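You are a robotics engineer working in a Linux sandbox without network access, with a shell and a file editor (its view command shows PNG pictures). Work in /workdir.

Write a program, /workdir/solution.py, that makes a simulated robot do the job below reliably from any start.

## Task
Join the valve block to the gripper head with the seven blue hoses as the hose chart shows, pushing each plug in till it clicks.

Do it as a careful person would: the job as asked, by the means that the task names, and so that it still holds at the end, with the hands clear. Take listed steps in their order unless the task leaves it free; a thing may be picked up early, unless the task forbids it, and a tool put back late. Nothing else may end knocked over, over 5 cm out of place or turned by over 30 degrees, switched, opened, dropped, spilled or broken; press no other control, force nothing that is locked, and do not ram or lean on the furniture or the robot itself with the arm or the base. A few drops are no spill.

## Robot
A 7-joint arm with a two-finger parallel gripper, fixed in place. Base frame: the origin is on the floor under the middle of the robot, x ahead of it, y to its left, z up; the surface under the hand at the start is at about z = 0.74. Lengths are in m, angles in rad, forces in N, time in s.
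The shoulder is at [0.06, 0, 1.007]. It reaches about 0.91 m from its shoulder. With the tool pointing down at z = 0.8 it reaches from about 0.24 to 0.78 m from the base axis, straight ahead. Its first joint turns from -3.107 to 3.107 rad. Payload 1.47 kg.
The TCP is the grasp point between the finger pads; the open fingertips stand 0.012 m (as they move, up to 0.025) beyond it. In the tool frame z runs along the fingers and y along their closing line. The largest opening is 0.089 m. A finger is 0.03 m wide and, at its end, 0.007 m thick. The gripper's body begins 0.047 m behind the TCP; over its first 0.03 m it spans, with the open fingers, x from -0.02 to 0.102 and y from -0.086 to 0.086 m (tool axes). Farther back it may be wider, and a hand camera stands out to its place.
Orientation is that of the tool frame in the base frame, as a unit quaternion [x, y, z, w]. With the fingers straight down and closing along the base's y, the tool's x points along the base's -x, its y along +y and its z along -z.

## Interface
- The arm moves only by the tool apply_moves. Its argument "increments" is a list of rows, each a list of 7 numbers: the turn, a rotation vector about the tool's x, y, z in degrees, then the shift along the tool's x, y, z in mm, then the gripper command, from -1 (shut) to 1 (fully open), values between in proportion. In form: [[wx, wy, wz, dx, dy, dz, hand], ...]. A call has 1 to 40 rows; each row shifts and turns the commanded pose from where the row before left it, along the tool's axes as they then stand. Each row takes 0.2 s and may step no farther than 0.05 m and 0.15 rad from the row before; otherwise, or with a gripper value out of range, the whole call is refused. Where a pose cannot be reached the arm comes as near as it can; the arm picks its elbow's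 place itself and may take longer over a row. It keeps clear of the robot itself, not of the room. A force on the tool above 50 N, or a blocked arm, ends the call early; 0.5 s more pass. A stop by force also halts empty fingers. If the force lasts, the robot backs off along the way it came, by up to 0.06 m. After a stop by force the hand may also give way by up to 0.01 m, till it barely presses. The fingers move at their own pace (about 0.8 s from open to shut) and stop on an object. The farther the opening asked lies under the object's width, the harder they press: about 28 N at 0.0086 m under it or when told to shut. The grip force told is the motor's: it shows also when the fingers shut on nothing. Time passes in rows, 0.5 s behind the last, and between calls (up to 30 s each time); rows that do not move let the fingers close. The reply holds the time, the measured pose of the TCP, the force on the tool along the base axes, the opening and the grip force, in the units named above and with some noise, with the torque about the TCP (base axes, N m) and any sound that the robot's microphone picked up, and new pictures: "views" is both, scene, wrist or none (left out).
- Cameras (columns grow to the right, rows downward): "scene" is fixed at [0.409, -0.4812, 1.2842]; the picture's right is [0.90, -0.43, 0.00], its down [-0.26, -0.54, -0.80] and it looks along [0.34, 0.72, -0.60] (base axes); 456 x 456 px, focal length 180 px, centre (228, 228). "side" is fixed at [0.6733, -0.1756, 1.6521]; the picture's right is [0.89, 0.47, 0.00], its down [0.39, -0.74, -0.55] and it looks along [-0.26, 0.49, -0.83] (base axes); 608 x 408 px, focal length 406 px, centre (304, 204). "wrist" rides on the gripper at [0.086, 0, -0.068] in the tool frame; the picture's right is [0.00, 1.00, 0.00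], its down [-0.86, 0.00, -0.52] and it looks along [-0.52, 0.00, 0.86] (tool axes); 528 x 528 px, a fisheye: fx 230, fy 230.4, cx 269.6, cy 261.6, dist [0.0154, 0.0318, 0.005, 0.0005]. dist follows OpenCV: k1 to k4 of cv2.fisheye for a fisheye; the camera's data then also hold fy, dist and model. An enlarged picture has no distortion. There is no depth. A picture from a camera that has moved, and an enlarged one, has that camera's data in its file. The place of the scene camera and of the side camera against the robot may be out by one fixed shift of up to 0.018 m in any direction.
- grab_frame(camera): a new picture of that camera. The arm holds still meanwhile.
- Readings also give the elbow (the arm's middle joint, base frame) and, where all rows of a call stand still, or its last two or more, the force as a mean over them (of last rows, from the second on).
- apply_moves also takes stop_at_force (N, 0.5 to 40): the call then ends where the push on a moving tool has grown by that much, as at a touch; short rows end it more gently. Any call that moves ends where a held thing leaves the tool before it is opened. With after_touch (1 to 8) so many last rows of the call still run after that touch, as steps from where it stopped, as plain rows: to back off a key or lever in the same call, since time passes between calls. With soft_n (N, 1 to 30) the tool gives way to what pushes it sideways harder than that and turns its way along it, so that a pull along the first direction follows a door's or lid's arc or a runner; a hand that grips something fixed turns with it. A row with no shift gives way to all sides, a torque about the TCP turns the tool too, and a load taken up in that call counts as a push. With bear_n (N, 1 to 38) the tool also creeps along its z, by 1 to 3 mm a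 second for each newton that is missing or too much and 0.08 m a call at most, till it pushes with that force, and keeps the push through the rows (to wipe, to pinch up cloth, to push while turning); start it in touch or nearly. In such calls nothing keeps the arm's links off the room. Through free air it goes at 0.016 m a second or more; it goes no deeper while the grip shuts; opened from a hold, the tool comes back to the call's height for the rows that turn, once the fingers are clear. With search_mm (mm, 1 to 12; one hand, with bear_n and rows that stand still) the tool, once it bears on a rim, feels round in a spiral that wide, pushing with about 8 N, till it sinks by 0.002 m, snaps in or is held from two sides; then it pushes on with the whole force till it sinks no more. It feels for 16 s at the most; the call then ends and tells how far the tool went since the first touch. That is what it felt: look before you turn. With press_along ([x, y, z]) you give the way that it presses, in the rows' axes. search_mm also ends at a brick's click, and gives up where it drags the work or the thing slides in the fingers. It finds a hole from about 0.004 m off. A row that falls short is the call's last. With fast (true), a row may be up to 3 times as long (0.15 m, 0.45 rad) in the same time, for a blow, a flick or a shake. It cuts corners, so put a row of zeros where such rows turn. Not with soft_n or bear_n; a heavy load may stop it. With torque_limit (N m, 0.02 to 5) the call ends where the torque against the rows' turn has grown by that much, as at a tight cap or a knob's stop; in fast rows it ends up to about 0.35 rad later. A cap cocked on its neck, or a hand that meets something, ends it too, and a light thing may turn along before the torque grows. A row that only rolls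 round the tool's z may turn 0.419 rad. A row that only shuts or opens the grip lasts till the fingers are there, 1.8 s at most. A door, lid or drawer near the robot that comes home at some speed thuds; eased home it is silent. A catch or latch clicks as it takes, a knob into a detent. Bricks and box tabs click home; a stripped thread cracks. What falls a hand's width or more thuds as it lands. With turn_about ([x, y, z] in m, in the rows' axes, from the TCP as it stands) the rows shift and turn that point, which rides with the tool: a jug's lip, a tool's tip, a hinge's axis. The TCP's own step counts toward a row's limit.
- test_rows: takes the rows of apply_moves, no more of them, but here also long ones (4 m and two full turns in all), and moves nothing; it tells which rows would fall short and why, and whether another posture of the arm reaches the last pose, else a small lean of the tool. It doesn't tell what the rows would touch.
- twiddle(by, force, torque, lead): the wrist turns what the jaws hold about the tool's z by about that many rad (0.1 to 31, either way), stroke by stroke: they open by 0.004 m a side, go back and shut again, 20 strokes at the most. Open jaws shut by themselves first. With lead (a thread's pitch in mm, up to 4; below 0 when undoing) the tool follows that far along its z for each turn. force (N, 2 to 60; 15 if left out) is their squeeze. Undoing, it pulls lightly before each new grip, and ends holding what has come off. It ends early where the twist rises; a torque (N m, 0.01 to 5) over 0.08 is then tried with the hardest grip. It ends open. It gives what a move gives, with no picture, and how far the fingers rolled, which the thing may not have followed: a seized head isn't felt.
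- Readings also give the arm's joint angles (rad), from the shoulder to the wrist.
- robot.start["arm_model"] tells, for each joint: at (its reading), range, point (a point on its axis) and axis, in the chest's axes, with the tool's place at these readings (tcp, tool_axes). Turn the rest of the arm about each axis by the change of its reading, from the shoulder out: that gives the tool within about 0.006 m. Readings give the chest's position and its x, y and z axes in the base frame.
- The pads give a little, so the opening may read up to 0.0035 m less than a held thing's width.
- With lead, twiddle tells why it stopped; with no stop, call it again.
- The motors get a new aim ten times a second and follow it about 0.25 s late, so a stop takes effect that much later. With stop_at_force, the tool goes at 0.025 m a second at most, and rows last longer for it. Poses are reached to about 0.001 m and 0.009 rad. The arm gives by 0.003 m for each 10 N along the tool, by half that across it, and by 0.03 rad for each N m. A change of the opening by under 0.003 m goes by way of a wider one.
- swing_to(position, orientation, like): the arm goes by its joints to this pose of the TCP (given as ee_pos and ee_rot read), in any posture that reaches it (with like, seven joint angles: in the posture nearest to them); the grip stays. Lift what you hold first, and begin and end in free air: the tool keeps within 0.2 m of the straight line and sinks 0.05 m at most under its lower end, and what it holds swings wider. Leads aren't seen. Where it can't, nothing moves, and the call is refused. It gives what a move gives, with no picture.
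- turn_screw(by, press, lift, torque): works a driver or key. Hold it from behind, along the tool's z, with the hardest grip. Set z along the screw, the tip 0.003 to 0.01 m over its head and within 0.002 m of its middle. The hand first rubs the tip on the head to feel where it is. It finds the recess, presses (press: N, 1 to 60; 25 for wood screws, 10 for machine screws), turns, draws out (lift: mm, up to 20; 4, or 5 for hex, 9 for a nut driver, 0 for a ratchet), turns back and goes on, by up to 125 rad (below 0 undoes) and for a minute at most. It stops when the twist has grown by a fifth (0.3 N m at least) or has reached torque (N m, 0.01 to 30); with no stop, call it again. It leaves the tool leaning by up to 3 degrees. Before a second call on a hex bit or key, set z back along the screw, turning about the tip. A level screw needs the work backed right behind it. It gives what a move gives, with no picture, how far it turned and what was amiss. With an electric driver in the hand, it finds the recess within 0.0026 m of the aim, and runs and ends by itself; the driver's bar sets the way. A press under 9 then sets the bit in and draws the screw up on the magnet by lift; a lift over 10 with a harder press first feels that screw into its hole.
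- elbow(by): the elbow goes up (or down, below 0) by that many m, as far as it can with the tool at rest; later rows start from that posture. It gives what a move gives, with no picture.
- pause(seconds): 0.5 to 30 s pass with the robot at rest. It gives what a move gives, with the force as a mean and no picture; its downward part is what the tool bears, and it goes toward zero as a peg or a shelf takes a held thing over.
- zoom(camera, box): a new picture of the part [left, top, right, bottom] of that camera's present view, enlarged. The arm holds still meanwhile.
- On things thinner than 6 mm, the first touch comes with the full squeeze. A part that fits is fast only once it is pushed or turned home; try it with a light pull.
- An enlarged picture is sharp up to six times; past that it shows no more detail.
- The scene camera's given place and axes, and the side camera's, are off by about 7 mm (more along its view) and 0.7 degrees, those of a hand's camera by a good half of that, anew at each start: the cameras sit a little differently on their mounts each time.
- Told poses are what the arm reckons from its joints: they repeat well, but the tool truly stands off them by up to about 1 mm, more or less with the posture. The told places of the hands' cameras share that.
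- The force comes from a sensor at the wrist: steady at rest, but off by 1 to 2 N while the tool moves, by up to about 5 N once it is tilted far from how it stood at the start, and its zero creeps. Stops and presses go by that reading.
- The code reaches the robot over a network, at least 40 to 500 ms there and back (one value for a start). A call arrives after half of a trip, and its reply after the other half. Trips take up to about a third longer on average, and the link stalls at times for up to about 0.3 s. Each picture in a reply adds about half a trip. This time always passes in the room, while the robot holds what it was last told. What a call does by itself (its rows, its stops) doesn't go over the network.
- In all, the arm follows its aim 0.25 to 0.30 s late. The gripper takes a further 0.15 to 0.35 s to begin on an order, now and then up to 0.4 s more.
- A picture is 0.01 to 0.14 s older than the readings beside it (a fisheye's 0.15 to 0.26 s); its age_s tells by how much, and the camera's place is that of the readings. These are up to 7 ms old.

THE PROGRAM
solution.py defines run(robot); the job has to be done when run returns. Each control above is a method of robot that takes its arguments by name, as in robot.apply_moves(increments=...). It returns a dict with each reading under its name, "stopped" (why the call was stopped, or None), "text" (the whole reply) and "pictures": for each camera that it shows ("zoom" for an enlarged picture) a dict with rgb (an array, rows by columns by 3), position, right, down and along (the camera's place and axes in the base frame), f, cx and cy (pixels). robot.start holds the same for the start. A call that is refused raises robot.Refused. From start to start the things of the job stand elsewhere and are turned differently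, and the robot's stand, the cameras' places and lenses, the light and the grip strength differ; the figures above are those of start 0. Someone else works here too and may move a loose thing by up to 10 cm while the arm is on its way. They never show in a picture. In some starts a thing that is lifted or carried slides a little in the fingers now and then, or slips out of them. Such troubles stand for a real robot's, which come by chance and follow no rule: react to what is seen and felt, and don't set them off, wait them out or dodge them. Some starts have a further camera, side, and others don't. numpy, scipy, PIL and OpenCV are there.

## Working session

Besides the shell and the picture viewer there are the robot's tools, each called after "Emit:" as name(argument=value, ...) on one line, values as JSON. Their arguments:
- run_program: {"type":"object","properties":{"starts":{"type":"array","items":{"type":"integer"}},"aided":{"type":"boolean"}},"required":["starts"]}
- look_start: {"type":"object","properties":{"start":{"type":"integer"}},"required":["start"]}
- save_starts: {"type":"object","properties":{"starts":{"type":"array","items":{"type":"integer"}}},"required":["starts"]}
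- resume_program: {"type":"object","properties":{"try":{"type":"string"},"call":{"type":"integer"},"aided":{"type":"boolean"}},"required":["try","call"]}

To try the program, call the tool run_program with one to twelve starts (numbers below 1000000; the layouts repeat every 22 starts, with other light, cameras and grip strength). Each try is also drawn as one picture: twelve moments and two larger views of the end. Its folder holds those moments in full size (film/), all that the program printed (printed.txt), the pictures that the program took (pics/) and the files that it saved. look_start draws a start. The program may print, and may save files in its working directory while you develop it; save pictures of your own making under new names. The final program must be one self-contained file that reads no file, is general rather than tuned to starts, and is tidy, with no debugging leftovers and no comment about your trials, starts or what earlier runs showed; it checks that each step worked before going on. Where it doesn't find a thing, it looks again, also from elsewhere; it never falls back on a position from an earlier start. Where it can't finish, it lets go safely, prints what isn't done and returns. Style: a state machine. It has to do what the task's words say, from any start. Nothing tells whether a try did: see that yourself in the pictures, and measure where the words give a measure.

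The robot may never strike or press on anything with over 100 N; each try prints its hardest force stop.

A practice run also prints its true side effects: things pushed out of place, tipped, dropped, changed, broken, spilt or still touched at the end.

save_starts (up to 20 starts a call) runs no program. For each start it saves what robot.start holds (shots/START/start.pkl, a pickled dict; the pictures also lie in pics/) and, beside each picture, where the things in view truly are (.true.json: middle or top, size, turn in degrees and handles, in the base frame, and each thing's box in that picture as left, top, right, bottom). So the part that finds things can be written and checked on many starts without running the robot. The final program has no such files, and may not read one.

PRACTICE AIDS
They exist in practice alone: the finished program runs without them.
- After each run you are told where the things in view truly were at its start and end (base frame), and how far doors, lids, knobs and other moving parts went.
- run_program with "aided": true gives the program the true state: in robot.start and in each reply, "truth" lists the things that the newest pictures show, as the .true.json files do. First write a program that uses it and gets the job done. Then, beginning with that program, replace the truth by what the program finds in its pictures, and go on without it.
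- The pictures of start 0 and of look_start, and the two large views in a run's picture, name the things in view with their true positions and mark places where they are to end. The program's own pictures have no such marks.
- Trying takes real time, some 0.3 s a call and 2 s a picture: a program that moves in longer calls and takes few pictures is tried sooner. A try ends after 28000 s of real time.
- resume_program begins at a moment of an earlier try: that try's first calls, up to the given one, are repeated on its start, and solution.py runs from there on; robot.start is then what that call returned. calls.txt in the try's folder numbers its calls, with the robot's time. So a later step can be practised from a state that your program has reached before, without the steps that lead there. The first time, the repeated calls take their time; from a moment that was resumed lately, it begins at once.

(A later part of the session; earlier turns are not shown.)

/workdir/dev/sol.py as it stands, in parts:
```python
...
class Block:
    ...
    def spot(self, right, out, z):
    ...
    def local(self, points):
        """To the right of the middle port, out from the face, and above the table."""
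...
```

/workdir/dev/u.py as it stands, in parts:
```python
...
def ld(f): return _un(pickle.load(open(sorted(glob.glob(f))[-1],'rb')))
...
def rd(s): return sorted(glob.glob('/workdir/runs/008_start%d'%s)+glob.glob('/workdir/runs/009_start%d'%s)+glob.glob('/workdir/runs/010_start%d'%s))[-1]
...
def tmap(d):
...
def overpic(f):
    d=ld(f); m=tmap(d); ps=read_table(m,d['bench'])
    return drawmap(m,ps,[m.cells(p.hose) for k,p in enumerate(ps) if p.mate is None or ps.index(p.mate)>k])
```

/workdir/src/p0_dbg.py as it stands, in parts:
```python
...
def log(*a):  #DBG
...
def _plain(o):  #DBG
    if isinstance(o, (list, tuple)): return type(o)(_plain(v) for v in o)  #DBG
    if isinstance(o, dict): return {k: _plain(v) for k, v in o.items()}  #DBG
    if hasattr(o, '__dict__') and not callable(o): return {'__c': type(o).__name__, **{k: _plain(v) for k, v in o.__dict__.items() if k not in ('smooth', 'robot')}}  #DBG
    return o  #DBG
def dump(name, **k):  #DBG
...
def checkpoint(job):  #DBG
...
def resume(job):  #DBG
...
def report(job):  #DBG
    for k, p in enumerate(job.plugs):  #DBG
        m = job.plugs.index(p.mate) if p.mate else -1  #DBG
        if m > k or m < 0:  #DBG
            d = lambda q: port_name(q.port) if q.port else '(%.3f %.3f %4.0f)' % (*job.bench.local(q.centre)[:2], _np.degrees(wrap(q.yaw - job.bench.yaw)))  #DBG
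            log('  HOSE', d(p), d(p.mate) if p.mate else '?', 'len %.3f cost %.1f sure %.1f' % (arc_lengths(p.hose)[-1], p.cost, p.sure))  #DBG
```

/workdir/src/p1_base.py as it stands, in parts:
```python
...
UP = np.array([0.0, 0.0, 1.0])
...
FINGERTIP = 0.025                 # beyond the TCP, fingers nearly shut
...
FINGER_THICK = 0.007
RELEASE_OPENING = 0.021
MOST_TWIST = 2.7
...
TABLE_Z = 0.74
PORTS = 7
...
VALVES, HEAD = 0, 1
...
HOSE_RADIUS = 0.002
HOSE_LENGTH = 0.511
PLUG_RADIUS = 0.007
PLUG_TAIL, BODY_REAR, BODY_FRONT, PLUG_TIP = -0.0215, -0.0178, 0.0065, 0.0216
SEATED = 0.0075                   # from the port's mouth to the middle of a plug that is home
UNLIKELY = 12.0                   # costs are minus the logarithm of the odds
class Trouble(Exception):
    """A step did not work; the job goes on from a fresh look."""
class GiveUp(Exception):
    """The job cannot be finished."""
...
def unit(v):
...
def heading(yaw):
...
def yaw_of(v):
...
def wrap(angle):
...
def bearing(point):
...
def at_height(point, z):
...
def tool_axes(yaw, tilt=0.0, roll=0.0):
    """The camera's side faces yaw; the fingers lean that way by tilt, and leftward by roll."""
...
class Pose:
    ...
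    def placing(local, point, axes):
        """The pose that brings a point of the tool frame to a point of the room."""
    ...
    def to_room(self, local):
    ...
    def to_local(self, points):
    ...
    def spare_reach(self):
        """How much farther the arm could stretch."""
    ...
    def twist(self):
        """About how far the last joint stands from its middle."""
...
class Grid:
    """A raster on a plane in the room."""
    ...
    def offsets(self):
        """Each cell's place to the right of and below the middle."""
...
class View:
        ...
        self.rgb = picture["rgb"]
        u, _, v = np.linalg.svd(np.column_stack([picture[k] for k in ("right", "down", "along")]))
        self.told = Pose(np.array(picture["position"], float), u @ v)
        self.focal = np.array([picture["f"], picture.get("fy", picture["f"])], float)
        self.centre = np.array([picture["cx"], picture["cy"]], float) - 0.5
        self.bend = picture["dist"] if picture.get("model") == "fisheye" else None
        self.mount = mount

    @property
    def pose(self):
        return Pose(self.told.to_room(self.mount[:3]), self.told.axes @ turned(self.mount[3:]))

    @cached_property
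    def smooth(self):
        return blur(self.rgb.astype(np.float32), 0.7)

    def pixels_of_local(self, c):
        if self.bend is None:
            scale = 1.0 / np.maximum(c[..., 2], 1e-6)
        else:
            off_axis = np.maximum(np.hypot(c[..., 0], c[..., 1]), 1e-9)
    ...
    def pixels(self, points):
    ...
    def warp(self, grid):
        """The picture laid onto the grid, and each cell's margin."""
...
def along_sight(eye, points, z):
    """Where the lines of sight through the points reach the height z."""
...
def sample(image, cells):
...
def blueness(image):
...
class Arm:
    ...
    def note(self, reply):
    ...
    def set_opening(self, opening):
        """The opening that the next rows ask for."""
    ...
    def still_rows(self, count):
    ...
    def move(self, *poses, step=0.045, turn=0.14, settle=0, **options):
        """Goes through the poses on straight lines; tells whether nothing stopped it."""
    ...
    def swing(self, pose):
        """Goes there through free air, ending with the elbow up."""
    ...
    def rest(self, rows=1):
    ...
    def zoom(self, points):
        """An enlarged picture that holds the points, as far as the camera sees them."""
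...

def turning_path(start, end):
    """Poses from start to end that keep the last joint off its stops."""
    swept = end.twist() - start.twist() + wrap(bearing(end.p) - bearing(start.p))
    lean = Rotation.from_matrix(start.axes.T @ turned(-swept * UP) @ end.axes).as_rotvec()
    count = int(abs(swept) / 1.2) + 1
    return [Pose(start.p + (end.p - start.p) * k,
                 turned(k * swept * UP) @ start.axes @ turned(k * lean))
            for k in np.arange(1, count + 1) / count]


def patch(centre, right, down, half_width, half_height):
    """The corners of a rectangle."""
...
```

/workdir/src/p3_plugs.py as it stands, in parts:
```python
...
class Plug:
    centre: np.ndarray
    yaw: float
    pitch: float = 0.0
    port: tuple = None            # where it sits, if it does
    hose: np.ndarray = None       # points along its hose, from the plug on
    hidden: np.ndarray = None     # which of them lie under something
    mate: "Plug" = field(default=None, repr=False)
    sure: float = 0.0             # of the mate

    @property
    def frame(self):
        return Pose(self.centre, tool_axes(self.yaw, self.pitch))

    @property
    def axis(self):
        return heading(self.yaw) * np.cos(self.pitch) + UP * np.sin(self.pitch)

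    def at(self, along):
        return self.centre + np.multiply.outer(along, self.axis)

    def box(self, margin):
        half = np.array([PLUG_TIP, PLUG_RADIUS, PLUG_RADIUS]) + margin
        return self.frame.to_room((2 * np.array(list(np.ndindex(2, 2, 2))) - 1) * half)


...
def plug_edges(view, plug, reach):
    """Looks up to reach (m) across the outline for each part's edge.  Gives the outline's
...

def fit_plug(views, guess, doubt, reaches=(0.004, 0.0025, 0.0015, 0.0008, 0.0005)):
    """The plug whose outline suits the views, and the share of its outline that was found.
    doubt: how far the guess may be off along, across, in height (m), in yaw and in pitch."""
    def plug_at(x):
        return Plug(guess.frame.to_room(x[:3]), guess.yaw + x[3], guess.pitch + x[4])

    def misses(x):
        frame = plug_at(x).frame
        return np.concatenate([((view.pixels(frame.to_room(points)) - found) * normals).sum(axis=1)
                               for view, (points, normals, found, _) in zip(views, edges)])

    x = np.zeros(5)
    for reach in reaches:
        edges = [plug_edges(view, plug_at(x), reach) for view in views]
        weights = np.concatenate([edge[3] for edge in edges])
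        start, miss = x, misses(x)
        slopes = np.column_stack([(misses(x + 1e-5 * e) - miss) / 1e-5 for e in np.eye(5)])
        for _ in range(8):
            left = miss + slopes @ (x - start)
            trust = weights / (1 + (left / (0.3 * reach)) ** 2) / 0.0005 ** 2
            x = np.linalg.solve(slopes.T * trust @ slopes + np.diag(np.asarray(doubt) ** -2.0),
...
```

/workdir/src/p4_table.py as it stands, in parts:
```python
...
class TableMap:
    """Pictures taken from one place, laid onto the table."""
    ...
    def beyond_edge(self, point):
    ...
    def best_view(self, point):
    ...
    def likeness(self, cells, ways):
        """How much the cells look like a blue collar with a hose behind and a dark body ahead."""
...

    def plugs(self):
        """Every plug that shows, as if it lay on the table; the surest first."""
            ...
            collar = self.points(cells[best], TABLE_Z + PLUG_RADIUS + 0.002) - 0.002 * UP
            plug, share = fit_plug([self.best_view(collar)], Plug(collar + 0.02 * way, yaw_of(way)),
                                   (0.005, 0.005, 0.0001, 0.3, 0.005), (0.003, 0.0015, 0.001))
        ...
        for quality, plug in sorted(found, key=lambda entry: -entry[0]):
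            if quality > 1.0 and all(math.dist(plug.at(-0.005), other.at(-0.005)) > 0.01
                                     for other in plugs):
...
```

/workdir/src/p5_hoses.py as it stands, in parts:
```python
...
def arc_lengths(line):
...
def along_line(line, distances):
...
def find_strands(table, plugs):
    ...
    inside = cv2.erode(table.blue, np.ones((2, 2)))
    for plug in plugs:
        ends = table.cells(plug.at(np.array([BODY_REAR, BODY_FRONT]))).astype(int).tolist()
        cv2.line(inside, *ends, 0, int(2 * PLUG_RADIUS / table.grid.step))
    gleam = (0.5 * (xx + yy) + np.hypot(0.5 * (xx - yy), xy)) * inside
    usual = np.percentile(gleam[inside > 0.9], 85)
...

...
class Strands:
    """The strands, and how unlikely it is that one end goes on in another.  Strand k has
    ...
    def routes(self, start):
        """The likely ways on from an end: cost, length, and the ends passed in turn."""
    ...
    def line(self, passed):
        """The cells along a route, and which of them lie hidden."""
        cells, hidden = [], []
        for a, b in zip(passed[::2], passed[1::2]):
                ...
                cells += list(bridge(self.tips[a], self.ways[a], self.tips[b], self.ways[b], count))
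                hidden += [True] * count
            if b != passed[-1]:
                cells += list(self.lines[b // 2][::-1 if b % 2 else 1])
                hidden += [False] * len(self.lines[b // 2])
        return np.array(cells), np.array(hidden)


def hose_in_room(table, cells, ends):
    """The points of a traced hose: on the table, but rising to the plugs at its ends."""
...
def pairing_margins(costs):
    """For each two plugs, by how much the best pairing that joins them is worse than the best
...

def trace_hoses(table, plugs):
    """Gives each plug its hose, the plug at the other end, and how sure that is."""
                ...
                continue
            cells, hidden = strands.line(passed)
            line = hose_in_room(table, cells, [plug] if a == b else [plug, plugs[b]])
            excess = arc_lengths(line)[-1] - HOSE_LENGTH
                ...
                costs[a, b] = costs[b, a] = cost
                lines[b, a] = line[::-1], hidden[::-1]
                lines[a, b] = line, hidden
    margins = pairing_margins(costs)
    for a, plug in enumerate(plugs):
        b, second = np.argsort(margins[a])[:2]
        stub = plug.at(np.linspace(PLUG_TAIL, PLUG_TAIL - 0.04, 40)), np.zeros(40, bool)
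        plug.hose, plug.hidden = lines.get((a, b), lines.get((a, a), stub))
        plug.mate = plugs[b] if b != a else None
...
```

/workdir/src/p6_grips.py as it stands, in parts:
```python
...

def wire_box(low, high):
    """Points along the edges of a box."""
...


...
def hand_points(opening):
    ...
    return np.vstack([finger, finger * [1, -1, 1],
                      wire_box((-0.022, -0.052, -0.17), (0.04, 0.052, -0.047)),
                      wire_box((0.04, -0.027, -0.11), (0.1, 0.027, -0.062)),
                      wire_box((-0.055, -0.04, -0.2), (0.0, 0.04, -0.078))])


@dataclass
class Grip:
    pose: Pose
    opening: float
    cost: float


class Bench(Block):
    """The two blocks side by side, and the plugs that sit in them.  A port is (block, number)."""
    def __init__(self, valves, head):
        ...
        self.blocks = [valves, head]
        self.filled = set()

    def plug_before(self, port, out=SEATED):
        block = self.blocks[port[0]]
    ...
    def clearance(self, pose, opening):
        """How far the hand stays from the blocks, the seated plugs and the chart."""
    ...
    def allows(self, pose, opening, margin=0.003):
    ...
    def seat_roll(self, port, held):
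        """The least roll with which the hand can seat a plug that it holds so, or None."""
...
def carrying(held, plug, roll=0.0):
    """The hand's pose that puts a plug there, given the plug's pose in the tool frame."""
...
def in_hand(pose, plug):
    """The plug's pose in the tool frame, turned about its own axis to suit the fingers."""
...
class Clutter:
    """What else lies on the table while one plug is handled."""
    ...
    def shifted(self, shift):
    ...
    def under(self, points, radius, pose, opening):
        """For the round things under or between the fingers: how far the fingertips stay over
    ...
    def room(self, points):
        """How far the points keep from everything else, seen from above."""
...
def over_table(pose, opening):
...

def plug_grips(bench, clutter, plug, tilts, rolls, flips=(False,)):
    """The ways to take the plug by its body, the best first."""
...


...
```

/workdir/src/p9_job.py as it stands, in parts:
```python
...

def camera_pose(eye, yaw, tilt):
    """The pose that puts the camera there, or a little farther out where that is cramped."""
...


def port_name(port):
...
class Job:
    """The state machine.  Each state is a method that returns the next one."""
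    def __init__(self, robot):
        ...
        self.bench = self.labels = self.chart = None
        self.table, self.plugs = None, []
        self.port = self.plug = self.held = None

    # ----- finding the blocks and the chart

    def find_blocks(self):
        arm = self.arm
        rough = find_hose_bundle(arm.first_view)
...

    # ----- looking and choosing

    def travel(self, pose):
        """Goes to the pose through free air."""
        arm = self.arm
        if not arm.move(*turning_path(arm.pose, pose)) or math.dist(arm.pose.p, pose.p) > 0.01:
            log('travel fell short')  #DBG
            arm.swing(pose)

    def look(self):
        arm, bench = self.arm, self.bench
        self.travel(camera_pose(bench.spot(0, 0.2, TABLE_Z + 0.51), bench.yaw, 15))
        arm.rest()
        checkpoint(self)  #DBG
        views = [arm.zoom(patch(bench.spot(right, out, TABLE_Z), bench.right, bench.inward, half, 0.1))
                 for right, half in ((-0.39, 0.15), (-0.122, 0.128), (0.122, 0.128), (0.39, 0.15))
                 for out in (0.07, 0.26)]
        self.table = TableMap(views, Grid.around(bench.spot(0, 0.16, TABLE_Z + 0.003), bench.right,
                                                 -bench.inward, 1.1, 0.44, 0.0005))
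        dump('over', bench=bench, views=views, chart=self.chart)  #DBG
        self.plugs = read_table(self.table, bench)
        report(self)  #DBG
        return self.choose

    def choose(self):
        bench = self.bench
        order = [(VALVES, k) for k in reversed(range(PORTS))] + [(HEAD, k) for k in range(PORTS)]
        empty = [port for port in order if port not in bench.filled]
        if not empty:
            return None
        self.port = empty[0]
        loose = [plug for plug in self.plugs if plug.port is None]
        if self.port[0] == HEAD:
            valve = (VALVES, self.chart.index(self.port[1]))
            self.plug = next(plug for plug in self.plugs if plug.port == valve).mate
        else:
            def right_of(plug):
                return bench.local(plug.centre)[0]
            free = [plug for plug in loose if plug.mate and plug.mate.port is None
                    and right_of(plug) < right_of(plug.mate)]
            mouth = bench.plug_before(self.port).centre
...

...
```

View /workdir/tmp/a.png

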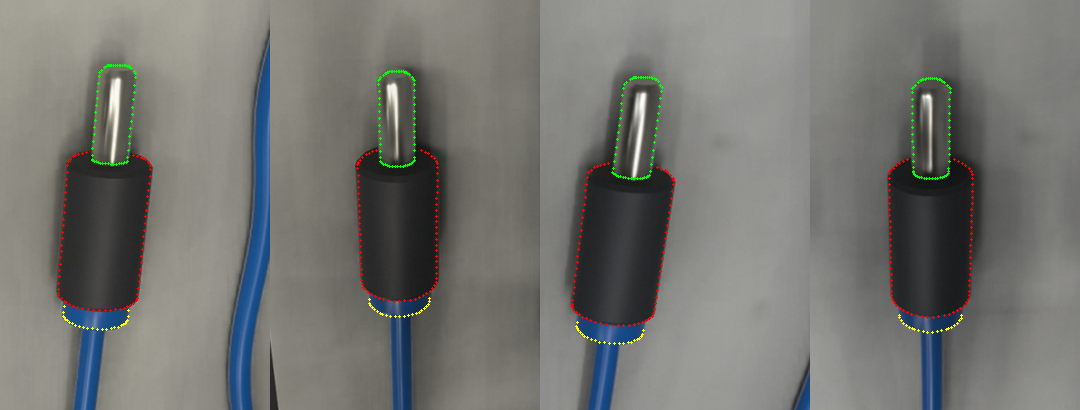

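```bash
cd /workdir && python3 - <<'E'
s=open('/workdir/src/p3_plugs.py').read()
a=s.index("def fit_plug(")
s=s[:a]+'''def fit_plug(view, guess, doubt, reaches):
    """The plug whose outline suits the view, and the share of its outline that was found.
    doubt: how far the guess may be off along, across, in height (m), in yaw and in pitch."""
    def plug_at(x):
        return replace(guess, centre=guess.frame.to_room(x[:3]), yaw=guess.yaw + x[3],
                       pitch=guess.pitch + x[4])

    def misses(x):
        return ((view.pixels(plug_at(x).frame.to_room(points)) - found) * normals).sum(axis=1)

    x = np.zeros(5)
    for reach in reaches:
        points, normals, found, weights = plug_edges(view, plug_at(x), reach)
        if len(points) < 40:
            return guess, 0.0
        start, miss = x, misses(x)
        slopes = np.column_stack([(misses(x + 1e-5 * e) - miss) / 1e-5 for e in np.eye(5)])
        for _ in range(8):
            left = miss + slopes @ (x - start)
            trust = weights / (1 + (left / (0.3 * reach)) ** 2) / 0.0005 ** 2
            x = np.linalg.solve(slopes.T * trust @ slopes + np.diag(np.asarray(doubt) ** -2.0),
                                slopes.T * trust @ (slopes @ start - miss))
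    return plug_at(x), float(np.mean(np.exp(-(misses(x) / 0.0005) ** 2) * (weights > 0.3)))


def locate_plug(view, guesses, doubt):
    """The best fit to a close view, starting from each of the guesses."""
    fits = []
    for guess in guesses:
        rough, _ = fit_plug(view, guess, (*doubt[:2], 0.0005, doubt[3], 0.002), (0.005, 0.003, 0.0015))
        fits.append(fit_plug(view, rough, doubt, (0.0008, 0.0005, 0.0005)))
    return max(fits, key=lambda fit: fit[1])
'''
open('/workdir/src/p3_plugs.py','w').write(s)

s=open('/workdir/src/p4_table.py').read()
s=s.replace("fit_plug([self.best_view(collar)], ","fit_plug(self.best_view(collar), ")
s=s.replace("if quality > 1.0 and","if quality > 0.98 and")
s=s.replace("    def plugs(self):","""    def shows(self, plug):
        \"\"\"Whether a plug is to be seen just there.\"\"\"
        collar, tip = self.cells(plug.at(np.array([-0.02, 0.0])) + 0.002 * UP)
        around = np.mgrid[-6:7, -6:7].T
        return self.likeness(collar + around, unit(tip - collar)).max() > 0.7

    def plugs(self):""")
open('/workdir/src/p4_table.py','w').write(s)

s=open('/workdir/src/p5_hoses.py').read()
a=s.index("def trace_hoses(")
s=s[:a]+'''def remembered_costs(plugs, earlier):
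    """What the last look says against each pairing: most plugs stay where they were."""
    if not earlier:
        return 0.0
    ends = np.array([PLUG_TAIL, PLUG_TIP])
    moves = np.array([[min(np.square(plug.at(ends) - old.at(ends)).sum() / 0.03 ** 2, 6.0)
                       for old in earlier] for plug in plugs])
    margins = 0.35 * np.array([old.margins for old in earlier])
    one_end = (moves[:, :, None] + margins).min(axis=1)
    costs = (one_end[:, None] + moves).min(axis=2)
    np.fill_diagonal(costs, 3.0)
    return costs


def trace_hoses(table, plugs, earlier):
    """Gives each plug its hose, the plug at the other end, and how sure that is."""
    strands = Strands(table, plugs)
    costs = np.full((len(plugs),) * 2, 1.7 * UNLIKELY)
    np.fill_diagonal(costs, 1.5 * UNLIKELY)
    lines = {}
    for a, plug in enumerate(plugs):
        for cost, length, passed in sorted(strands.routes(strands.first_plug + a))[:80]:
            b = passed[-1] - strands.first_plug if passed[-1] >= strands.first_plug else a
            if length < 0.05 or cost > costs[a, b]:
                continue
            cells, hidden = strands.line(passed)
            line = hose_in_room(table, cells, [plug] if a == b else [plug, plugs[b]])
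            excess = arc_lengths(line)[-1] - HOSE_LENGTH
            if a == b or table.beyond_edge(plug.centre) or table.beyond_edge(plugs[b].centre):
                cost += 10 * abs(excess)
                excess = max(excess, 0)
            spread = 0.004 + 0.003 * (plug.port is not None) + 0.003 * (plugs[b].port is not None)
            cost += 3 * np.log1p((excess / spread) ** 2 / 6)
            if cost < costs[a, b]:
                costs[a, b] = costs[b, a] = cost
                lines[b, a] = line[::-1], hidden[::-1]
                lines[a, b] = line, hidden
    margins = pairing_margins(costs + remembered_costs(plugs, earlier))
    for a, plug in enumerate(plugs):
        b = np.argmin(margins[a])
        stub = plug.at(np.linspace(PLUG_TAIL, PLUG_TAIL - 0.04, 40)), np.zeros(40, bool)
        plug.hose = raised_over_plugs(table, *lines.get((a, b), lines.get((a, a), stub)), plugs)
        plug.mate = plugs[b] if b != a else None
        plug.margins = margins[a]
        plug.cost = costs[a, b]  #DBG
    for p, m in zip(plugs, pairing_margins(costs)): p.alone = np.sort(m)[1] if np.argmin(m) == np.argmin(p.margins) else -m[np.argmin(p.margins)]  #DBG


def raised_over_plugs(table, line, hidden, plugs):
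    """The hose, lifted where it shows on top of a lying plug."""
    bodies = [plug.at(np.linspace(-0.013, 0.004, 6)) for plug in plugs if plug.port is None]
    if not bodies:
        return line
    across = (cKDTree(table.cells(np.vstack(bodies))).query(table.cells(line))[0]
              < 0.003 / table.grid.step) & (sample(table.blue, table.cells(line)) > 0.5)
    if not across.any():
        return line
    lengths = arc_lengths(line)
    away = abs(lengths[:, None] - lengths[across]).min(axis=1)
    z = TABLE_Z + HOSE_RADIUS + 2 * PLUG_RADIUS * np.exp(-(away / 0.05) ** 2)
    return along_sight(table.eye, line, np.maximum(z, line[:, 2]))
'''
s=s.replace("""        \"\"\"The cells along a route, and which of them lie hidden.\"\"\"
        cells, hidden = [], []""","""        \"\"\"The cells along a route.\"\"\"
        cells = []""").replace("                hidden += [True] * count\n","").replace("                hidden += [False] * len(self.lines[b // 2])\n","").replace("return np.array(cells), np.array(hidden)","return np.array(cells)")
s=s.replace("            cells, hidden = strands.line(passed)\n","").replace("hose_in_room(table, cells, [plug] if","hose_in_room(table, strands.line(passed), [plug] if")
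s=s.replace("""                lines[b, a] = line[::-1], hidden[::-1]
                lines[a, b] = line, hidden
""","                lines[b, a], lines[a, b] = line[::-1], line\n").replace(", np.zeros(40, bool)","").replace("*lines.get((a, b)","lines.get((a, b)").replace("table, line, hidden, plugs","table, line, plugs")
# hoses that pass over a plug keep their gleam
s=s.replace("""    for plug in plugs:
        ends = table.cells(plug.at(np.array([BODY_REAR, BODY_FRONT]))).astype(int).tolist()
        cv2.line(inside, *ends, 0, int(2 * PLUG_RADIUS / table.grid.step))
""","""    for plug in plugs:
        collar = table.cells(plug.at(BODY_REAR)).astype(int).tolist()
        cv2.circle(inside, collar, int(PLUG_RADIUS / table.grid.step), 0, -1)
""")
open('/workdir/src/p5_hoses.py','w').write(s)

s=open('/workdir/src/p3_plugs.py').read()
s=s.replace("    hidden: np.ndarray = None     # which of them lie under something\n","").replace("    sure: float = 0.0             # of the mate\n","    margins: np.ndarray = None    # how unlikely each plug is as its mate\n")
s=s.replace("    def at(self, along):","""    @property
    def sure(self):
        return np.sort(self.margins)[1]

    def at(self, along):""")
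open('/workdir/src/p3_plugs.py','w').write(s)
s=open('/workdir/src/p1_base.py').read()
s=s.replace("HOSE_LENGTH = 0.511","HOSE_LENGTH = 0.508")
open('/workdir/src/p1_base.py','w').write(s)
s=open('/workdir/src/p0_dbg.py').read()
s=s.replace("sure %.1f' % (arc_lengths(p.hose)[-1], p.cost, p.sure)","sure %.1f alone %.1f' % (arc_lengths(p.hose)[-1], p.cost, p.sure, p.alone)")
s=s.replace("('smooth', 'robot')","('smooth', 'robot', 'mate')")
open('/workdir/src/p0_dbg.py','w').write(s)

s=open('/workdir/src/p6_grips.py').read()
s=s.replace("""wire_box((-0.022, -0.052, -0.17), (0.04, 0.052, -0.047)),
                      wire_box((0.04, -0.027,""","""wire_box((-0.022, -0.052, -0.17), (0.024, 0.052, -0.047)),
                      wire_box((0.024, -0.027,""")
s=s.replace("""class Grip:
    pose: Pose
    opening: float
    cost: float
""","""class Grip:
    pose: Pose
    opening: float
    cost: float
    plug: Plug                    # as it will go along with the hand
""")
s=s.replace("        self.filled = set()\n","        self.filled = set()\n        self.edge = None              # how far out from the faces the table ends\n")
a=s.index("def plug_grips(")
s=s[:a]+'''def plug_grips(bench, clutter, plug, tilts, flips=(False,)):
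    """The ways to take the plug by its body."""
    grips = []
    if bench.local(plug.at(-0.006))[1] > bench.edge:
        return grips
    rolls = np.radians([0, 7, -7, 13, -13])
    for tilt, roll, flip, opening in itertools.product(tilts, rolls, flips, (0.026, 0.02)):
        pitch = np.clip(plug.pitch, -0.4, 0.4) * (-1 if flip else 1)
        axes = tool_axes(plug.yaw + np.pi * flip, tilt + pitch, roll)
        pose = Pose.placing([0, 0, FINGERTIP - 0.006], plug.at(GRIP_ALONG), axes)
        gaps, asides = clutter.under(clutter.hoses, HOSE_RADIUS, pose, opening)
        lying = gaps > -0.01
        rise = max(0.0, 0.0013 - over_table(pose, opening), *(0.0004 - gaps[lying]))
        pose = pose.moved(rise * axes[:, 2] / axes[2, 2])
        depths = FINGERTIP - pose.to_local(plug.at(np.linspace(-0.016, 0.004, 11)))[:, 2]
        hold = np.clip(depths / 0.003, 0, 1).mean()
        if (hold > 0.25 and not (asides[~lying] < opening / 2).any()
                and not len(clutter.under(clutter.plugs, PLUG_RADIUS, pose, opening)[0])
                and bench.allows(pose, opening) and bench.allows(pose.moved(0.04 * UP), opening)):
            cost = (2 * (1 - hold) + abs(tilt) + 2 * abs(roll) + 0.2 * flip + 0.1 * (opening < 0.025)
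                    + 0.3 * lying.any() + 1.2 * (~lying).any() + 0.5 * (pose.spare_reach() < 0.01))
            grips.append(Grip(pose, opening, cost, plug))
    return grips


def seating_grips(bench, clutter, plug, port):
    """The ways to take the plug so that it can then be pushed into the port."""
    def held(tilt):
        pose = Pose.placing([0, 0, FINGERTIP - 0.004], plug.at(GRIP_ALONG),
                            tool_axes(plug.yaw, tilt + plug.pitch))
        return in_hand(pose, plug)

    tilts = [tilt for tilt in np.radians([4, 8, 12, 16, 20, 25, 30])
             if bench.seat_roll(port, held(tilt)) is not None]
    return plug_grips(bench, clutter, plug, tilts) if abs(plug.pitch) < 0.4 else []


def shifting_grips(bench, clutter, plug):
    """The ways to take the plug only to lay it elsewhere."""
    return plug_grips(bench, clutter, plug, np.radians([0, 10, -10, 20, -20]), (False, True))


def hose_grips(bench, clutter, plug):
    """The ways to take the plug's hose where it lies on the table."""
    grips = []
    lengths = arc_lengths(plug.hose)
    on_table = lengths[np.argmax(bench.local(plug.hose)[:, 1] < bench.edge)]
    unseen = max(0.0, HOSE_LENGTH - lengths[-1]) if on_table > 0 and plug.mate else 0.0
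    for distance in np.arange(on_table + 0.021, min(on_table + 0.2, lengths[-1] - 0.015), 0.01):
        near, middle, far = along_line(plug.hose, distance + np.array([-0.012, 0, 0.012]))
        yaw = yaw_of(near - far)
        ahead = at_height(middle + (distance + unseen - PLUG_TAIL) * heading(yaw), TABLE_Z + PLUG_RADIUS)
        for flip, opening in itertools.product((False, True), (0.017, 0.011)):
            pose = Pose.placing([0, 0, FINGERTIP], at_height((near + middle + far) / 3, TABLE_Z),
                                tool_axes(yaw + np.pi * flip))
            if (not len(clutter.under(clutter.hoses, HOSE_RADIUS, pose, opening)[0])
                    and not len(clutter.under(clutter.plugs, PLUG_RADIUS, pose, opening)[0])
                    and bench.allows(pose, opening) and bench.allows(pose.moved(0.04 * UP), opening)):
                cost = 0.6 + 14 * (distance - on_table) + 0.2 * flip + 0.3 * (opening < 0.015)
                grips.append(Grip(pose, opening, cost, replace(plug, centre=ahead, yaw=yaw)))
    return grips


def rake_pose(bench, point, yaw, lean):
    """Shut fingers that lean away from the faces, with their lowest edge at the point."""
    axes = tool_axes(yaw, 0, lean * np.sign(np.cross(heading(yaw), bench.inward)[2]))
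    return Pose.placing([0, -FINGER_THICK * np.sign(axes[2, 1]), FINGERTIP], point, axes)


def rakes(bench, clutter, plug):
    """The ways to set the shut fingers behind a hose that lies close along a block."""
    grips = []
    for distance in np.arange(0.02, min(0.3, arc_lengths(plug.hose)[-1] - 0.015), 0.01):
        stretch = bench.local(along_line(plug.hose, distance + np.linspace(-0.015, 0.015, 7)))
        right, out = stretch[3, 0], stretch[:, 1].min()
        if out > 0.065:
            break
        for behind, lean, side in itertools.product((0.006, 0.002, -0.003, -0.007),
                                                    np.radians([20, 30, 40]), (-1, 1)):
            yaw = bench.yaw + side * np.pi / 2
            pose = rake_pose(bench, bench.spot(right, out - behind, TABLE_Z), yaw, lean)
            if (bench.allows(pose, 0, 0.002) and bench.allows(pose.moved(0.02 * UP), 0, 0.002)
                    and bench.allows(pose.moved(0.02 * UP - 0.06 * pose.axes[:, 2]), 0)
                    and not len(clutter.under(clutter.plugs, PLUG_RADIUS, pose, 0)[0])):
                cost = (1.2 + 10 * distance + 0.5 * lean + 40 * (0.006 - behind) + 1.2 * (behind < 0)
                        + 0.1 * abs(pose.twist()))
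                grips.append(Grip(pose, 0.0, cost, plug))
    return grips


def resting_place(bench, clutter, plug, held, opening, shunned):
    """A place for a plug that is held so: near, free, easy to reach, and natural for its hose."""
    right, out, _ = bench.local(plug.centre)
    span = min(0.2 + np.linalg.norm(held.p[:2]), 0.42)
    pivot = along_line(plug.hose, span - min(0.15, max(0.0, HOSE_LENGTH - arc_lengths(plug.hose)[-1])))
    legs = np.array([bench.local(bench.plug_before(port).centre)[0] for port in bench.filled] + [9.0])
    places = []
    for sideways, outward in itertools.product(np.arange(-0.2, 0.201, 0.02),
                                               np.arange(0.08, bench.edge - 0.04, 0.01)):
        centre = bench.spot(right + sideways, outward, TABLE_Z + PLUG_RADIUS)
        if plug.mate and math.dist(centre, plug.mate.at(-0.08)) > (0.43 if plug.mate.port else 0.5):
            continue
        for turn in (0.0, 0.35, -0.35):
            place = replace(plug, centre=centre, yaw=yaw_of(centre - pivot) + turn, pitch=0.0)
            cramped = outward < 0.14 and abs(legs - right - sideways).min() < 0.05
            places.append((3 * np.hypot(sideways, outward - out) + abs(turn) + cramped
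                           + 6 * abs(math.dist(centre, pivot) - span - 0.015)
                           + sum(math.dist(centre[:2], old[:2]) < 0.03 for old in shunned), place))
    rooms = clutter.room(np.array([place.at(np.linspace(-0.04, 0.02, 7)) for _, place in places]
                                  ).reshape(-1, 7, 3)).min(axis=1)
    costs = np.array([cost for cost, _ in places]) + 70 * np.clip(0.032 - rooms, 0, None)
    for _, place in (places[k] for k in np.argsort(costs)[:300]):
        again = Pose.placing([0, 0, FINGERTIP], place.at(GRIP_ALONG), tool_axes(place.yaw, 0.15))
        if (bench.allows(carrying(held, place), opening) and bench.allows(again, 0.026, 0.012)
                and again.spare_reach() > 0.025 and abs(again.twist()) < MOST_TWIST - 0.3):
            return place
    return None
'''
s=s.replace("def wire_box(","GRIP_ALONG = -0.0095              # the pads' middle on the plug: they stay clear of the face\n\n\ndef wire_box(",1)
open('/workdir/src/p6_grips.py','w').write(s)

s=open('/workdir/src/p9_job.py').read()
s=s.replace("""        self.table, self.plugs = None, []
        self.port = self.plug = self.held = None
""","""        self.table, self.plugs = None, []
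        self.port = None                  # the port to fill next
        self.plug = self.clutter = None   # the plug that is handled, and what lies around it
        self.grip = self.held = None      # how it is taken, and its pose in the tool frame
        self.tried = []                   # the grips tried since a port was last filled
        self.looks = 0                    # and the looks taken since then
""")
a=s.index("    # ----- looking and choosing")
s=s[:a]+'''    # ----- looking and choosing

    def look(self):
        """Maps the table from above; each further look for the same port is from elsewhere."""
        arm, bench = self.arm, self.bench
        if self.looks >= MOST_LOOKS:
            raise GiveUp("no try helped any more")
        right, out = VIEWPOINTS[self.looks % len(VIEWPOINTS)]
        self.looks += 1
        self.rise()
        self.travel(camera_pose(bench.spot(right, out, TABLE_Z + 0.51), bench.yaw, 15))
        arm.rest()
        checkpoint(self)  #DBG
        views = [arm.zoom(patch(bench.spot(right, out, TABLE_Z), bench.right, bench.inward, half, 0.1))
                 for right, half in ((-0.39, 0.15), (-0.122, 0.128), (0.122, 0.128), (0.39, 0.15))
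                 for out in (0.07, 0.26)]
        self.table = TableMap(views, Grid.around(bench.spot(0, 0.16, TABLE_Z + 0.003), bench.right,
                                                 -bench.inward, 1.1, 0.44, 0.0005))
        dump('over', bench=bench, views=views, chart=self.chart)  #DBG
        self.plugs = read_table(self.table, bench, self.plugs)
        report(self)  #DBG
        return self.choose

    def choose(self):
        bench = self.bench
        order = [(VALVES, k) for k in reversed(range(PORTS))] + [(HEAD, k) for k in range(PORTS)]
        empty = [port for port in order if port not in bench.filled]
        if not empty:
            return self.finish
        self.port = empty[0]
        plug = self.next_for_valves() if self.port[0] == VALVES else self.next_for_head()
        if plug is None:
            return self.look
        log('WANT', port_name(self.port), bench.local(plug.centre))  #DBG
        for other in self.shut_in():
            if len(self.tried) < 8 and (state := self.plan_shift(other)):
                return state
        doubtful = self.port[0] == HEAD and plug.sure < 0.6 * UNLIKELY
        if doubtful and self.looks < 3:
            return self.look
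        clutter = Clutter(self.plugs, plug)
        grip = None if doubtful else self.best(seating_grips(bench, clutter, plug, self.port))
        if grip is None or grip.cost > 1.3 + 0.4 * len(self.tried):
            neighbours = [] if grip else self.in_the_way(plug)
            for other in [plug] + neighbours if len(self.tried) % 4 < 3 else neighbours + [plug]:
                if state := self.plan_shift(other):
                    return state
        if grip is None:
            return self.look
        self.plug, self.clutter, self.grip = plug, clutter, grip
        return self.take

    def next_for_valves(self):
        """The left end of a loose hose: one that is easy to take and whose hose will lie well."""
        bench = self.bench
        mouth = bench.plug_before(self.port).centre

        def effort(plug):
            grip = self.best(seating_grips(bench, Clutter(self.plugs, plug), plug, self.port))
            return (min(grip.cost if grip else 3, 3) + 3 * (plug.sure < 0.5 * UNLIKELY)
                    - 12 * math.dist(plug.hose[-1], mouth))

        free = [plug for plug in self.plugs if plug.port is None
                and not (plug.mate and plug.mate.port and plug.mate.port[0] == VALVES)]
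        half_done = [plug for plug in free if plug.mate and plug.mate.port]
        for plug in half_done:
            if plug.mate.port == (HEAD, self.chart[self.port[1]]):
                return plug
        free = [plug for plug in free if plug not in half_done]
        left = [plug for plug in free if (plug.hose[-1] - plug.centre) @ bench.right > 0]
        return min(left or free, key=effort, default=None)

    def next_for_head(self):
        """The free end of the hose that the chart names."""
        valve = (VALVES, self.chart.index(self.port[1]))
        plug = next(plug for plug in self.plugs if plug.port == valve).mate
        return plug if plug and plug.port is None else None

    def shut_in(self):
        """The plugs that lie too close to the block and would be harder still to get at once the
        port is filled; the outermost first."""
        bench = self.bench
        mouth = bench.local(bench.plug_before(self.port).centre)[0]

        def close(plug):
            right, out, _ = bench.local(plug.centre)
            return (plug.port is None and out < 0.06 and right * mouth > 0
                    and not seating_grips(bench, Clutter([plug], plug), plug, self.port))

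        plugs = sorted(filter(close, self.plugs), key=lambda plug: -bench.local(plug.centre)[1])
        soon = [plug for plug in plugs if abs(bench.local(plug.centre)[0]) < abs(mouth) + 0.12]
        return soon

    def in_the_way(self, plug):
        """The loose plugs whose bodies or hoses come close to this one, the closest first."""
        def distance(other):
            line = np.vstack([other.at(np.array([PLUG_TIP, 0])), other.hose[:len(other.hose) * 2 // 3]])
            return np.linalg.norm((line - plug.at(GRIP_ALONG))[:, :2], axis=1).min()

        return sorted((other for other in self.plugs
                       if other is not plug and other.port is None and distance(other) < 0.035),
                      key=distance)

    def best(self, grips):
        """The cheapest grip; those that were tried to no avail count as dearer."""
        for grip in grips:
            grip.cost += sum(0.7 * (math.dist(grip.pose.p, old.pose.p) < 0.012)
                             * (1 + (abs(grip.pose.axes - old.pose.axes).max() < 0.06))
                             for old in self.tried)
        return min(grips, key=lambda grip: grip.cost, default=None)

    def plan_shift(self, plug):
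        """The state that brings this plug to a better place, or None."""
        clutter = Clutter(self.plugs, plug)
        ways = [(self.best(grips(self.bench, clutter, plug)), state) for grips, state in (
            (shifting_grips, self.shift_by_plug), (hose_grips, self.shift_by_hose), (rakes, self.rake))]
        log('shift', self.bench.local(plug.centre), [(s.__name__, g and round(g.cost, 2)) for g, s in ways])  #DBG
        ways = [way for way in ways if way[0]]
        if not ways:
            return None
        self.plug, self.clutter = plug, clutter
        self.grip, state = min(ways, key=lambda way: way[0].cost)
        return state

    # ----- moving

    def travel(self, pose):
        """Goes to the pose through free air."""
        arm = self.arm
        if not arm.move(*turning_path(arm.pose, pose)) or math.dist(arm.pose.p, pose.p) > 0.01:
            log('travel fell short', pose.p, pose.spare_reach())  #DBG
            self.rise()
            arm.swing(reachable(Pose(at_height(pose.p, max(pose.p[2], SAFE_Z + 0.08)), pose.axes)))
            arm.move(pose)

    def rise(self):
        """Goes up till the whole hand but the fingers is above the blocks."""
        arm = self.arm
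        if arm.pose.p[2] < SAFE_Z:
            arm.move(reachable(Pose(at_height(arm.pose.p, SAFE_Z + 0.01), arm.pose.axes)))

    def hover(self, pose):
        """Comes down to the pose from above."""
        self.travel(reachable(Pose(at_height(pose.p, SAFE_Z + 0.01), pose.axes)))
        self.arm.move(pose, settle=2)
        if math.dist(self.arm.pose.p, pose.p) > 0.004:
            raise Trouble("the arm does not get there")

    def lead(self, goal, lift):
        """Carries what is held to the goal: up, across and down, as low as the blocks allow."""
        arm = self.arm
        for z in np.linspace(max(arm.pose.p[2], goal.p[2]) + lift, SAFE_Z + lift, 4):
            up, over = (reachable(Pose(at_height(pose.p, z), pose.axes)) for pose in (arm.pose, goal))
            path = [reachable(pose) for pose in turning_path(up, over, 6)]
            if all(self.bench.clearance(pose, RELEASE_OPENING) > 0.005 for pose in path[:-1]):
                break
        if not arm.move(up, *path, goal, step=0.03, settle=1):
            raise Trouble("the arm was stopped on its way")

    def set_down(self, pose):
        """Lowers the fingertips till they touch the table at about this pose, and eases off."""
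        arm = self.arm
        arm.move(pose.moved(0.012 * UP))
        for height in (0.0012, 0.0004, -0.0004, -0.0012, -0.002):
            before = arm.force[2]
            if not arm.move(pose.moved(height * UP), stop_at_force=3) or arm.force[2] - before > 1.5:
                break
        log('set down at', over_table(arm.pose, 0.01), arm.force)  #DBG
        if arm.pose.p[2] > pose.p[2] + 0.006:
            raise Trouble("the fingers met something")
        arm.move(Pose(at_height(pose.p, arm.pose.p[2] + 0.0006), pose.axes))

    # ----- taking a plug

    def close_look(self):
        """Hovers over the plug and places it exactly."""
        arm, plug, grip = self.arm, self.plug, self.grip
        self.tried.append(grip)
        above = grip.pose.moved(0.045 * UP)
        arm.set_opening(0.036 if self.bench.allows(above, 0.036) else grip.opening)
        self.hover(above)
        view = arm.zoom(plug.box(0.018))
        doubt = (0.005, 0.005, 0.003, 0.2, 0.1)
        seen, share = locate_plug(view, [replace(plug, pitch=pitch) for pitch in (0, 0.13, -0.13)], doubt)
        if share < 0.65:
            raised = [replace(plug, pitch=pitch,
                              centre=along_sight(self.table.eye, plug.centre, plug.centre[2] + rise))
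                      for rise in np.arange(0, 0.031, 0.006) for pitch in (0, 0.2, -0.2, 0.4, -0.4)]
            seen, share = locate_plug(view, [seen] + raised, doubt)
        log('hover fit', share, seen.centre - plug.centre, np.degrees([seen.yaw - plug.yaw, seen.pitch]))  #DBG
        dump('hover', view=view, plug=plug, seen=seen)  #DBG
        if share < 0.45:
            raise Trouble("the plug is not where it was")
        if seen.centre[2] < TABLE_Z + PLUG_RADIUS + 0.002 and abs(seen.pitch) < 0.05:
            seen = replace(seen, pitch=0.0,
                           centre=along_sight(view.pose.p, seen.centre, TABLE_Z + PLUG_RADIUS))
        flat = along_sight(self.table.eye, seen.centre, plug.centre[2])
        return seen, self.clutter.shifted(flat - plug.centre)

    def close_on(self, grip):
        """Lowers the fingers round the plug and shuts them."""
        arm = self.arm
        log('grip', grip.cost, grip.opening, np.degrees(np.arcsin(grip.pose.axes[2, :2])), over_table(grip.pose, grip.opening))  #DBG
        arm.grip(grip.opening)
        arm.move(grip.pose.moved(0.018 * UP))
        arm.move(grip.pose, stop_at_force=4)
        if math.dist(arm.pose.p, grip.pose.p) > 0.0025:
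            raise Trouble("the fingers did not get round the plug")
        arm.grip(0)
        self.held = in_hand(arm.pose, grip.plug)
        self.check_width()

    def check_width(self):
        if not 0.0115 < self.arm.width < 0.0155:
            if self.arm.width < 0.002:
                self.held = None
            raise Trouble("the plug is not between the fingers")

    def check_hand(self):
        """Looks how the plug sits in the fingers, in case it has slid."""
        arm = self.arm
        self.check_width()
        axis = arm.pose.axes @ unit(self.held.axes[:, 0] * [1, 0, 1])
        guess = Plug(arm.pose.to_room(self.held.p * [1, 0, 1]), yaw_of(axis), np.arcsin(axis[2]))
        view = arm.zoom(guess.box(0.009))
        doubt = (0.004, 0.001, 0.002, 0.02, 0.1)
        seen, share = locate_plug(view, [replace(guess, pitch=guess.pitch + turn)
                                         for turn in (0, 0.12, -0.12)], doubt)
        if share < 0.6:
            slid = [replace(guess, centre=guess.at(along), pitch=guess.pitch + turn)
                    for along in (-0.007, 0, 0.007) for turn in (0, 0.25, -0.25, 0.5, -0.5)]
            seen, share = locate_plug(view, [seen] + slid, doubt)
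        log('in hand', share, arm.width, guess.frame.to_local(seen.centre), np.degrees([seen.yaw - guess.yaw, seen.pitch - guess.pitch]))  #DBG
        dump('hand', view=view, guess=guess, pose=arm.pose, seen=seen)  #DBG
        if share < 0.4:
            raise Trouble("the plug does not sit well in the fingers")
        moved = math.dist(seen.at(PLUG_TIP), guess.at(PLUG_TIP)) > 0.0025
        self.held = in_hand(arm.pose, seen if moved else guess)

    def take(self):
        seen, clutter = self.close_look()
        grip = self.best_now(seating_grips(self.bench, clutter, seen, self.port))
        if grip is None or grip.cost > self.grip.cost + 1.0:
            return self.move_plug(seen, clutter)
        self.close_on(grip)
        return self.carry

    @staticmethod
    def best_now(grips):
        return min(grips, key=lambda grip: grip.cost, default=None)

    # ----- making room

    def shift_by_plug(self):
        return self.move_plug(*self.close_look())

    def move_plug(self, seen, clutter):
        grip = self.best_now(shifting_grips(self.bench, clutter, seen))
        if grip is None:
            raise Trouble("there is no room for the fingers")
        self.close_on(grip)
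        return self.lay_down

    def shift_by_hose(self):
        arm, grip = self.arm, self.grip
        self.tried.append(grip)
        arm.set_opening(grip.opening)
        self.hover(grip.pose.moved(0.03 * UP))
        self.set_down(grip.pose.moved(hose_offset(arm, grip.pose)))
        arm.grip(0)
        if not 0.0015 < arm.width < 0.0055:
            raise Trouble("the hose is not between the fingers")
        self.held = in_hand(arm.pose, grip.plug)
        return self.lay_down

    def rake(self):
        """Draws a hose away from the block with the shut fingers."""
        arm, bench, pose = self.arm, self.bench, self.grip.pose
        self.tried.append(self.grip)
        arm.set_opening(0)
        self.hover(pose.moved(0.02 * UP - 0.06 * pose.axes[:, 2]))
        arm.move(pose.moved(0.02 * UP - 0.008 * pose.axes[:, 2]), step=0.02)
        arm.move(pose.moved(0.02 * UP), stop_at_force=3)
        self.set_down(pose)
        stroke = 0.085 - bench.local(arm.pose.to_room([0, 0, FINGERTIP]))[1]
        arm.move(Pose(arm.pose.p - stroke * bench.inward, pose.axes), stop_at_force=8)
        arm.move(arm.pose.moved(0.004 * bench.inward + 0.02 * UP))
        return self.look

    def lay_down(self):
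        """Lays what the fingers hold in a free place on the table."""
        arm, bench, held = self.arm, self.bench, self.held
        self.held = None
        opening = round(arm.width + 0.008, 3)
        place = resting_place(bench, self.clutter, self.plug, held, opening,
                              [grip.plug.centre for grip in self.tried])
        goal = carrying(held, place) if place else self.grip.pose
        log('lay down', place and bench.local(place.centre), place and np.degrees(wrap(place.yaw - bench.yaw)))  #DBG
        goal = goal.moved(max(0.0005, 0.002 - over_table(goal, opening)) * UP)
        self.lead(goal.moved(0.015 * UP), 0.015 + max(0.0, abs(held.p[0]) - 0.08))
        arm.move(goal, stop_at_force=4)
        arm.grip(opening)
        if place:
            self.plug.centre, self.plug.yaw = place.centre, place.yaw
        return self.look

    # ----- plugging in

    def before_port(self, out):
        roll = self.bench.seat_roll(self.port, self.held)
        if roll is None:
            raise Trouble("the plug cannot be pushed home as it is held")
        return carrying(self.held, self.bench.plug_before(self.port, out), roll)

    def depth(self):
        """How far the held plug still is from being home."""
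        return self.bench.blocks[self.port[0]].local(self.arm.pose.to_room(self.held.p))[1] - SEATED

    def press(self, force, rows, **options):
        """Pushes along the port (or pulls, below 0); tells whether a click was heard."""
        arm = self.arm
        way = np.sign(force) * self.bench.blocks[self.port[0]].inward
        reply = arm.note(self.robot.apply_moves(increments=arm.still_rows(rows), bear_n=abs(force),
                                                press_along=(way @ arm.pose.axes).tolist(), **options))
        log('pressed', force, self.depth(), self.bench.plug_before(self.port).frame.to_local(arm.pose.to_room(self.held.p)))  #DBG
        return any(word in str(reply.get("heard", "")) for word in ("snap", "click"))

    def carry(self):
        arm = self.arm
        backward = -0.015 * at_height(arm.pose.axes[:, 0], 0)
        if self.bench.allows(arm.pose.moved(backward), RELEASE_OPENING, 0.001):
            arm.move(arm.pose.moved(backward + 0.01 * UP))
        self.lead(self.before_port(0.075), 0.035)
        return self.insert

    def insert(self):
        arm = self.arm
        for force in (20, 26, 32):
            self.check_hand()
            arm.move(self.before_port(0.036), step=0.03)
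            arm.move(self.before_port(0.027))
            clicked = self.press(force, 3, search_mm=5)
            for _ in range(2):
                if not clicked and self.depth() < 0.011:
                    clicked = self.press(force, 6)
            if clicked or self.depth() < 0.0015:
                home = self.depth()
                self.press(-4, 3)
                if self.depth() < home + 0.003 and arm.width > 0.0115:
                    return self.release
            arm.move(arm.pose.moved(-0.02 * self.bench.inward), stop_at_force=15)
            arm.move(self.before_port(0.075), step=0.02, settle=1)
        raise Trouble(f"the plug did not click into port {port_name(self.port)}")

    def release(self):
        arm, bench = self.arm, self.bench
        bench.filled.add(self.port)
        seated = bench.plug_before(self.port)
        self.plug.centre, self.plug.yaw = seated.centre, seated.yaw
        self.held, self.tried, self.looks = None, [], 0
        arm.grip(RELEASE_OPENING)
        arm.move(arm.pose.moved(-0.03 * arm.pose.axes[:, 2] - 0.006 * bench.inward), step=0.02)
        return self.look

    # ----- trouble and the end

    def recover(self):
        """Lets go of whatever is held without dropping it."""
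        arm = self.arm
        if self.held is not None and over_table(arm.pose, 0.014) > 0.01:
            return self.lay_down
        self.held = None
        if arm.hand == -1 and arm.width > 0.001:
            arm.grip(arm.width + 0.008)
        if self.bench.local(arm.pose.p)[1] < 0.1 and arm.pose.p[2] < SAFE_Z:
            arm.move(arm.pose.moved(0.02 * UP - 0.005 * self.bench.inward))
        return self.look

    def finish(self):
        """Checks every hose against the chart."""
        joined = {plug.port: plug.mate and plug.mate.port for plug in self.plugs}
        wrong = [valve for valve, head in enumerate(self.chart) if joined[VALVES, valve] != (HEAD, head)]
        if not wrong:
            print("All seven hoses are joined as the chart shows; every plug held a light pull.")
            return None
        if self.looks < len(VIEWPOINTS):
            return self.look
        raise GiveUp("these valves' hoses do not seem to run as the chart shows: "
                     + ", ".join(port_name((VALVES, valve)) for valve in wrong))

    def give_up(self, why):
        print("Not done:", why)
        filled = self.bench.filled if self.bench else set()
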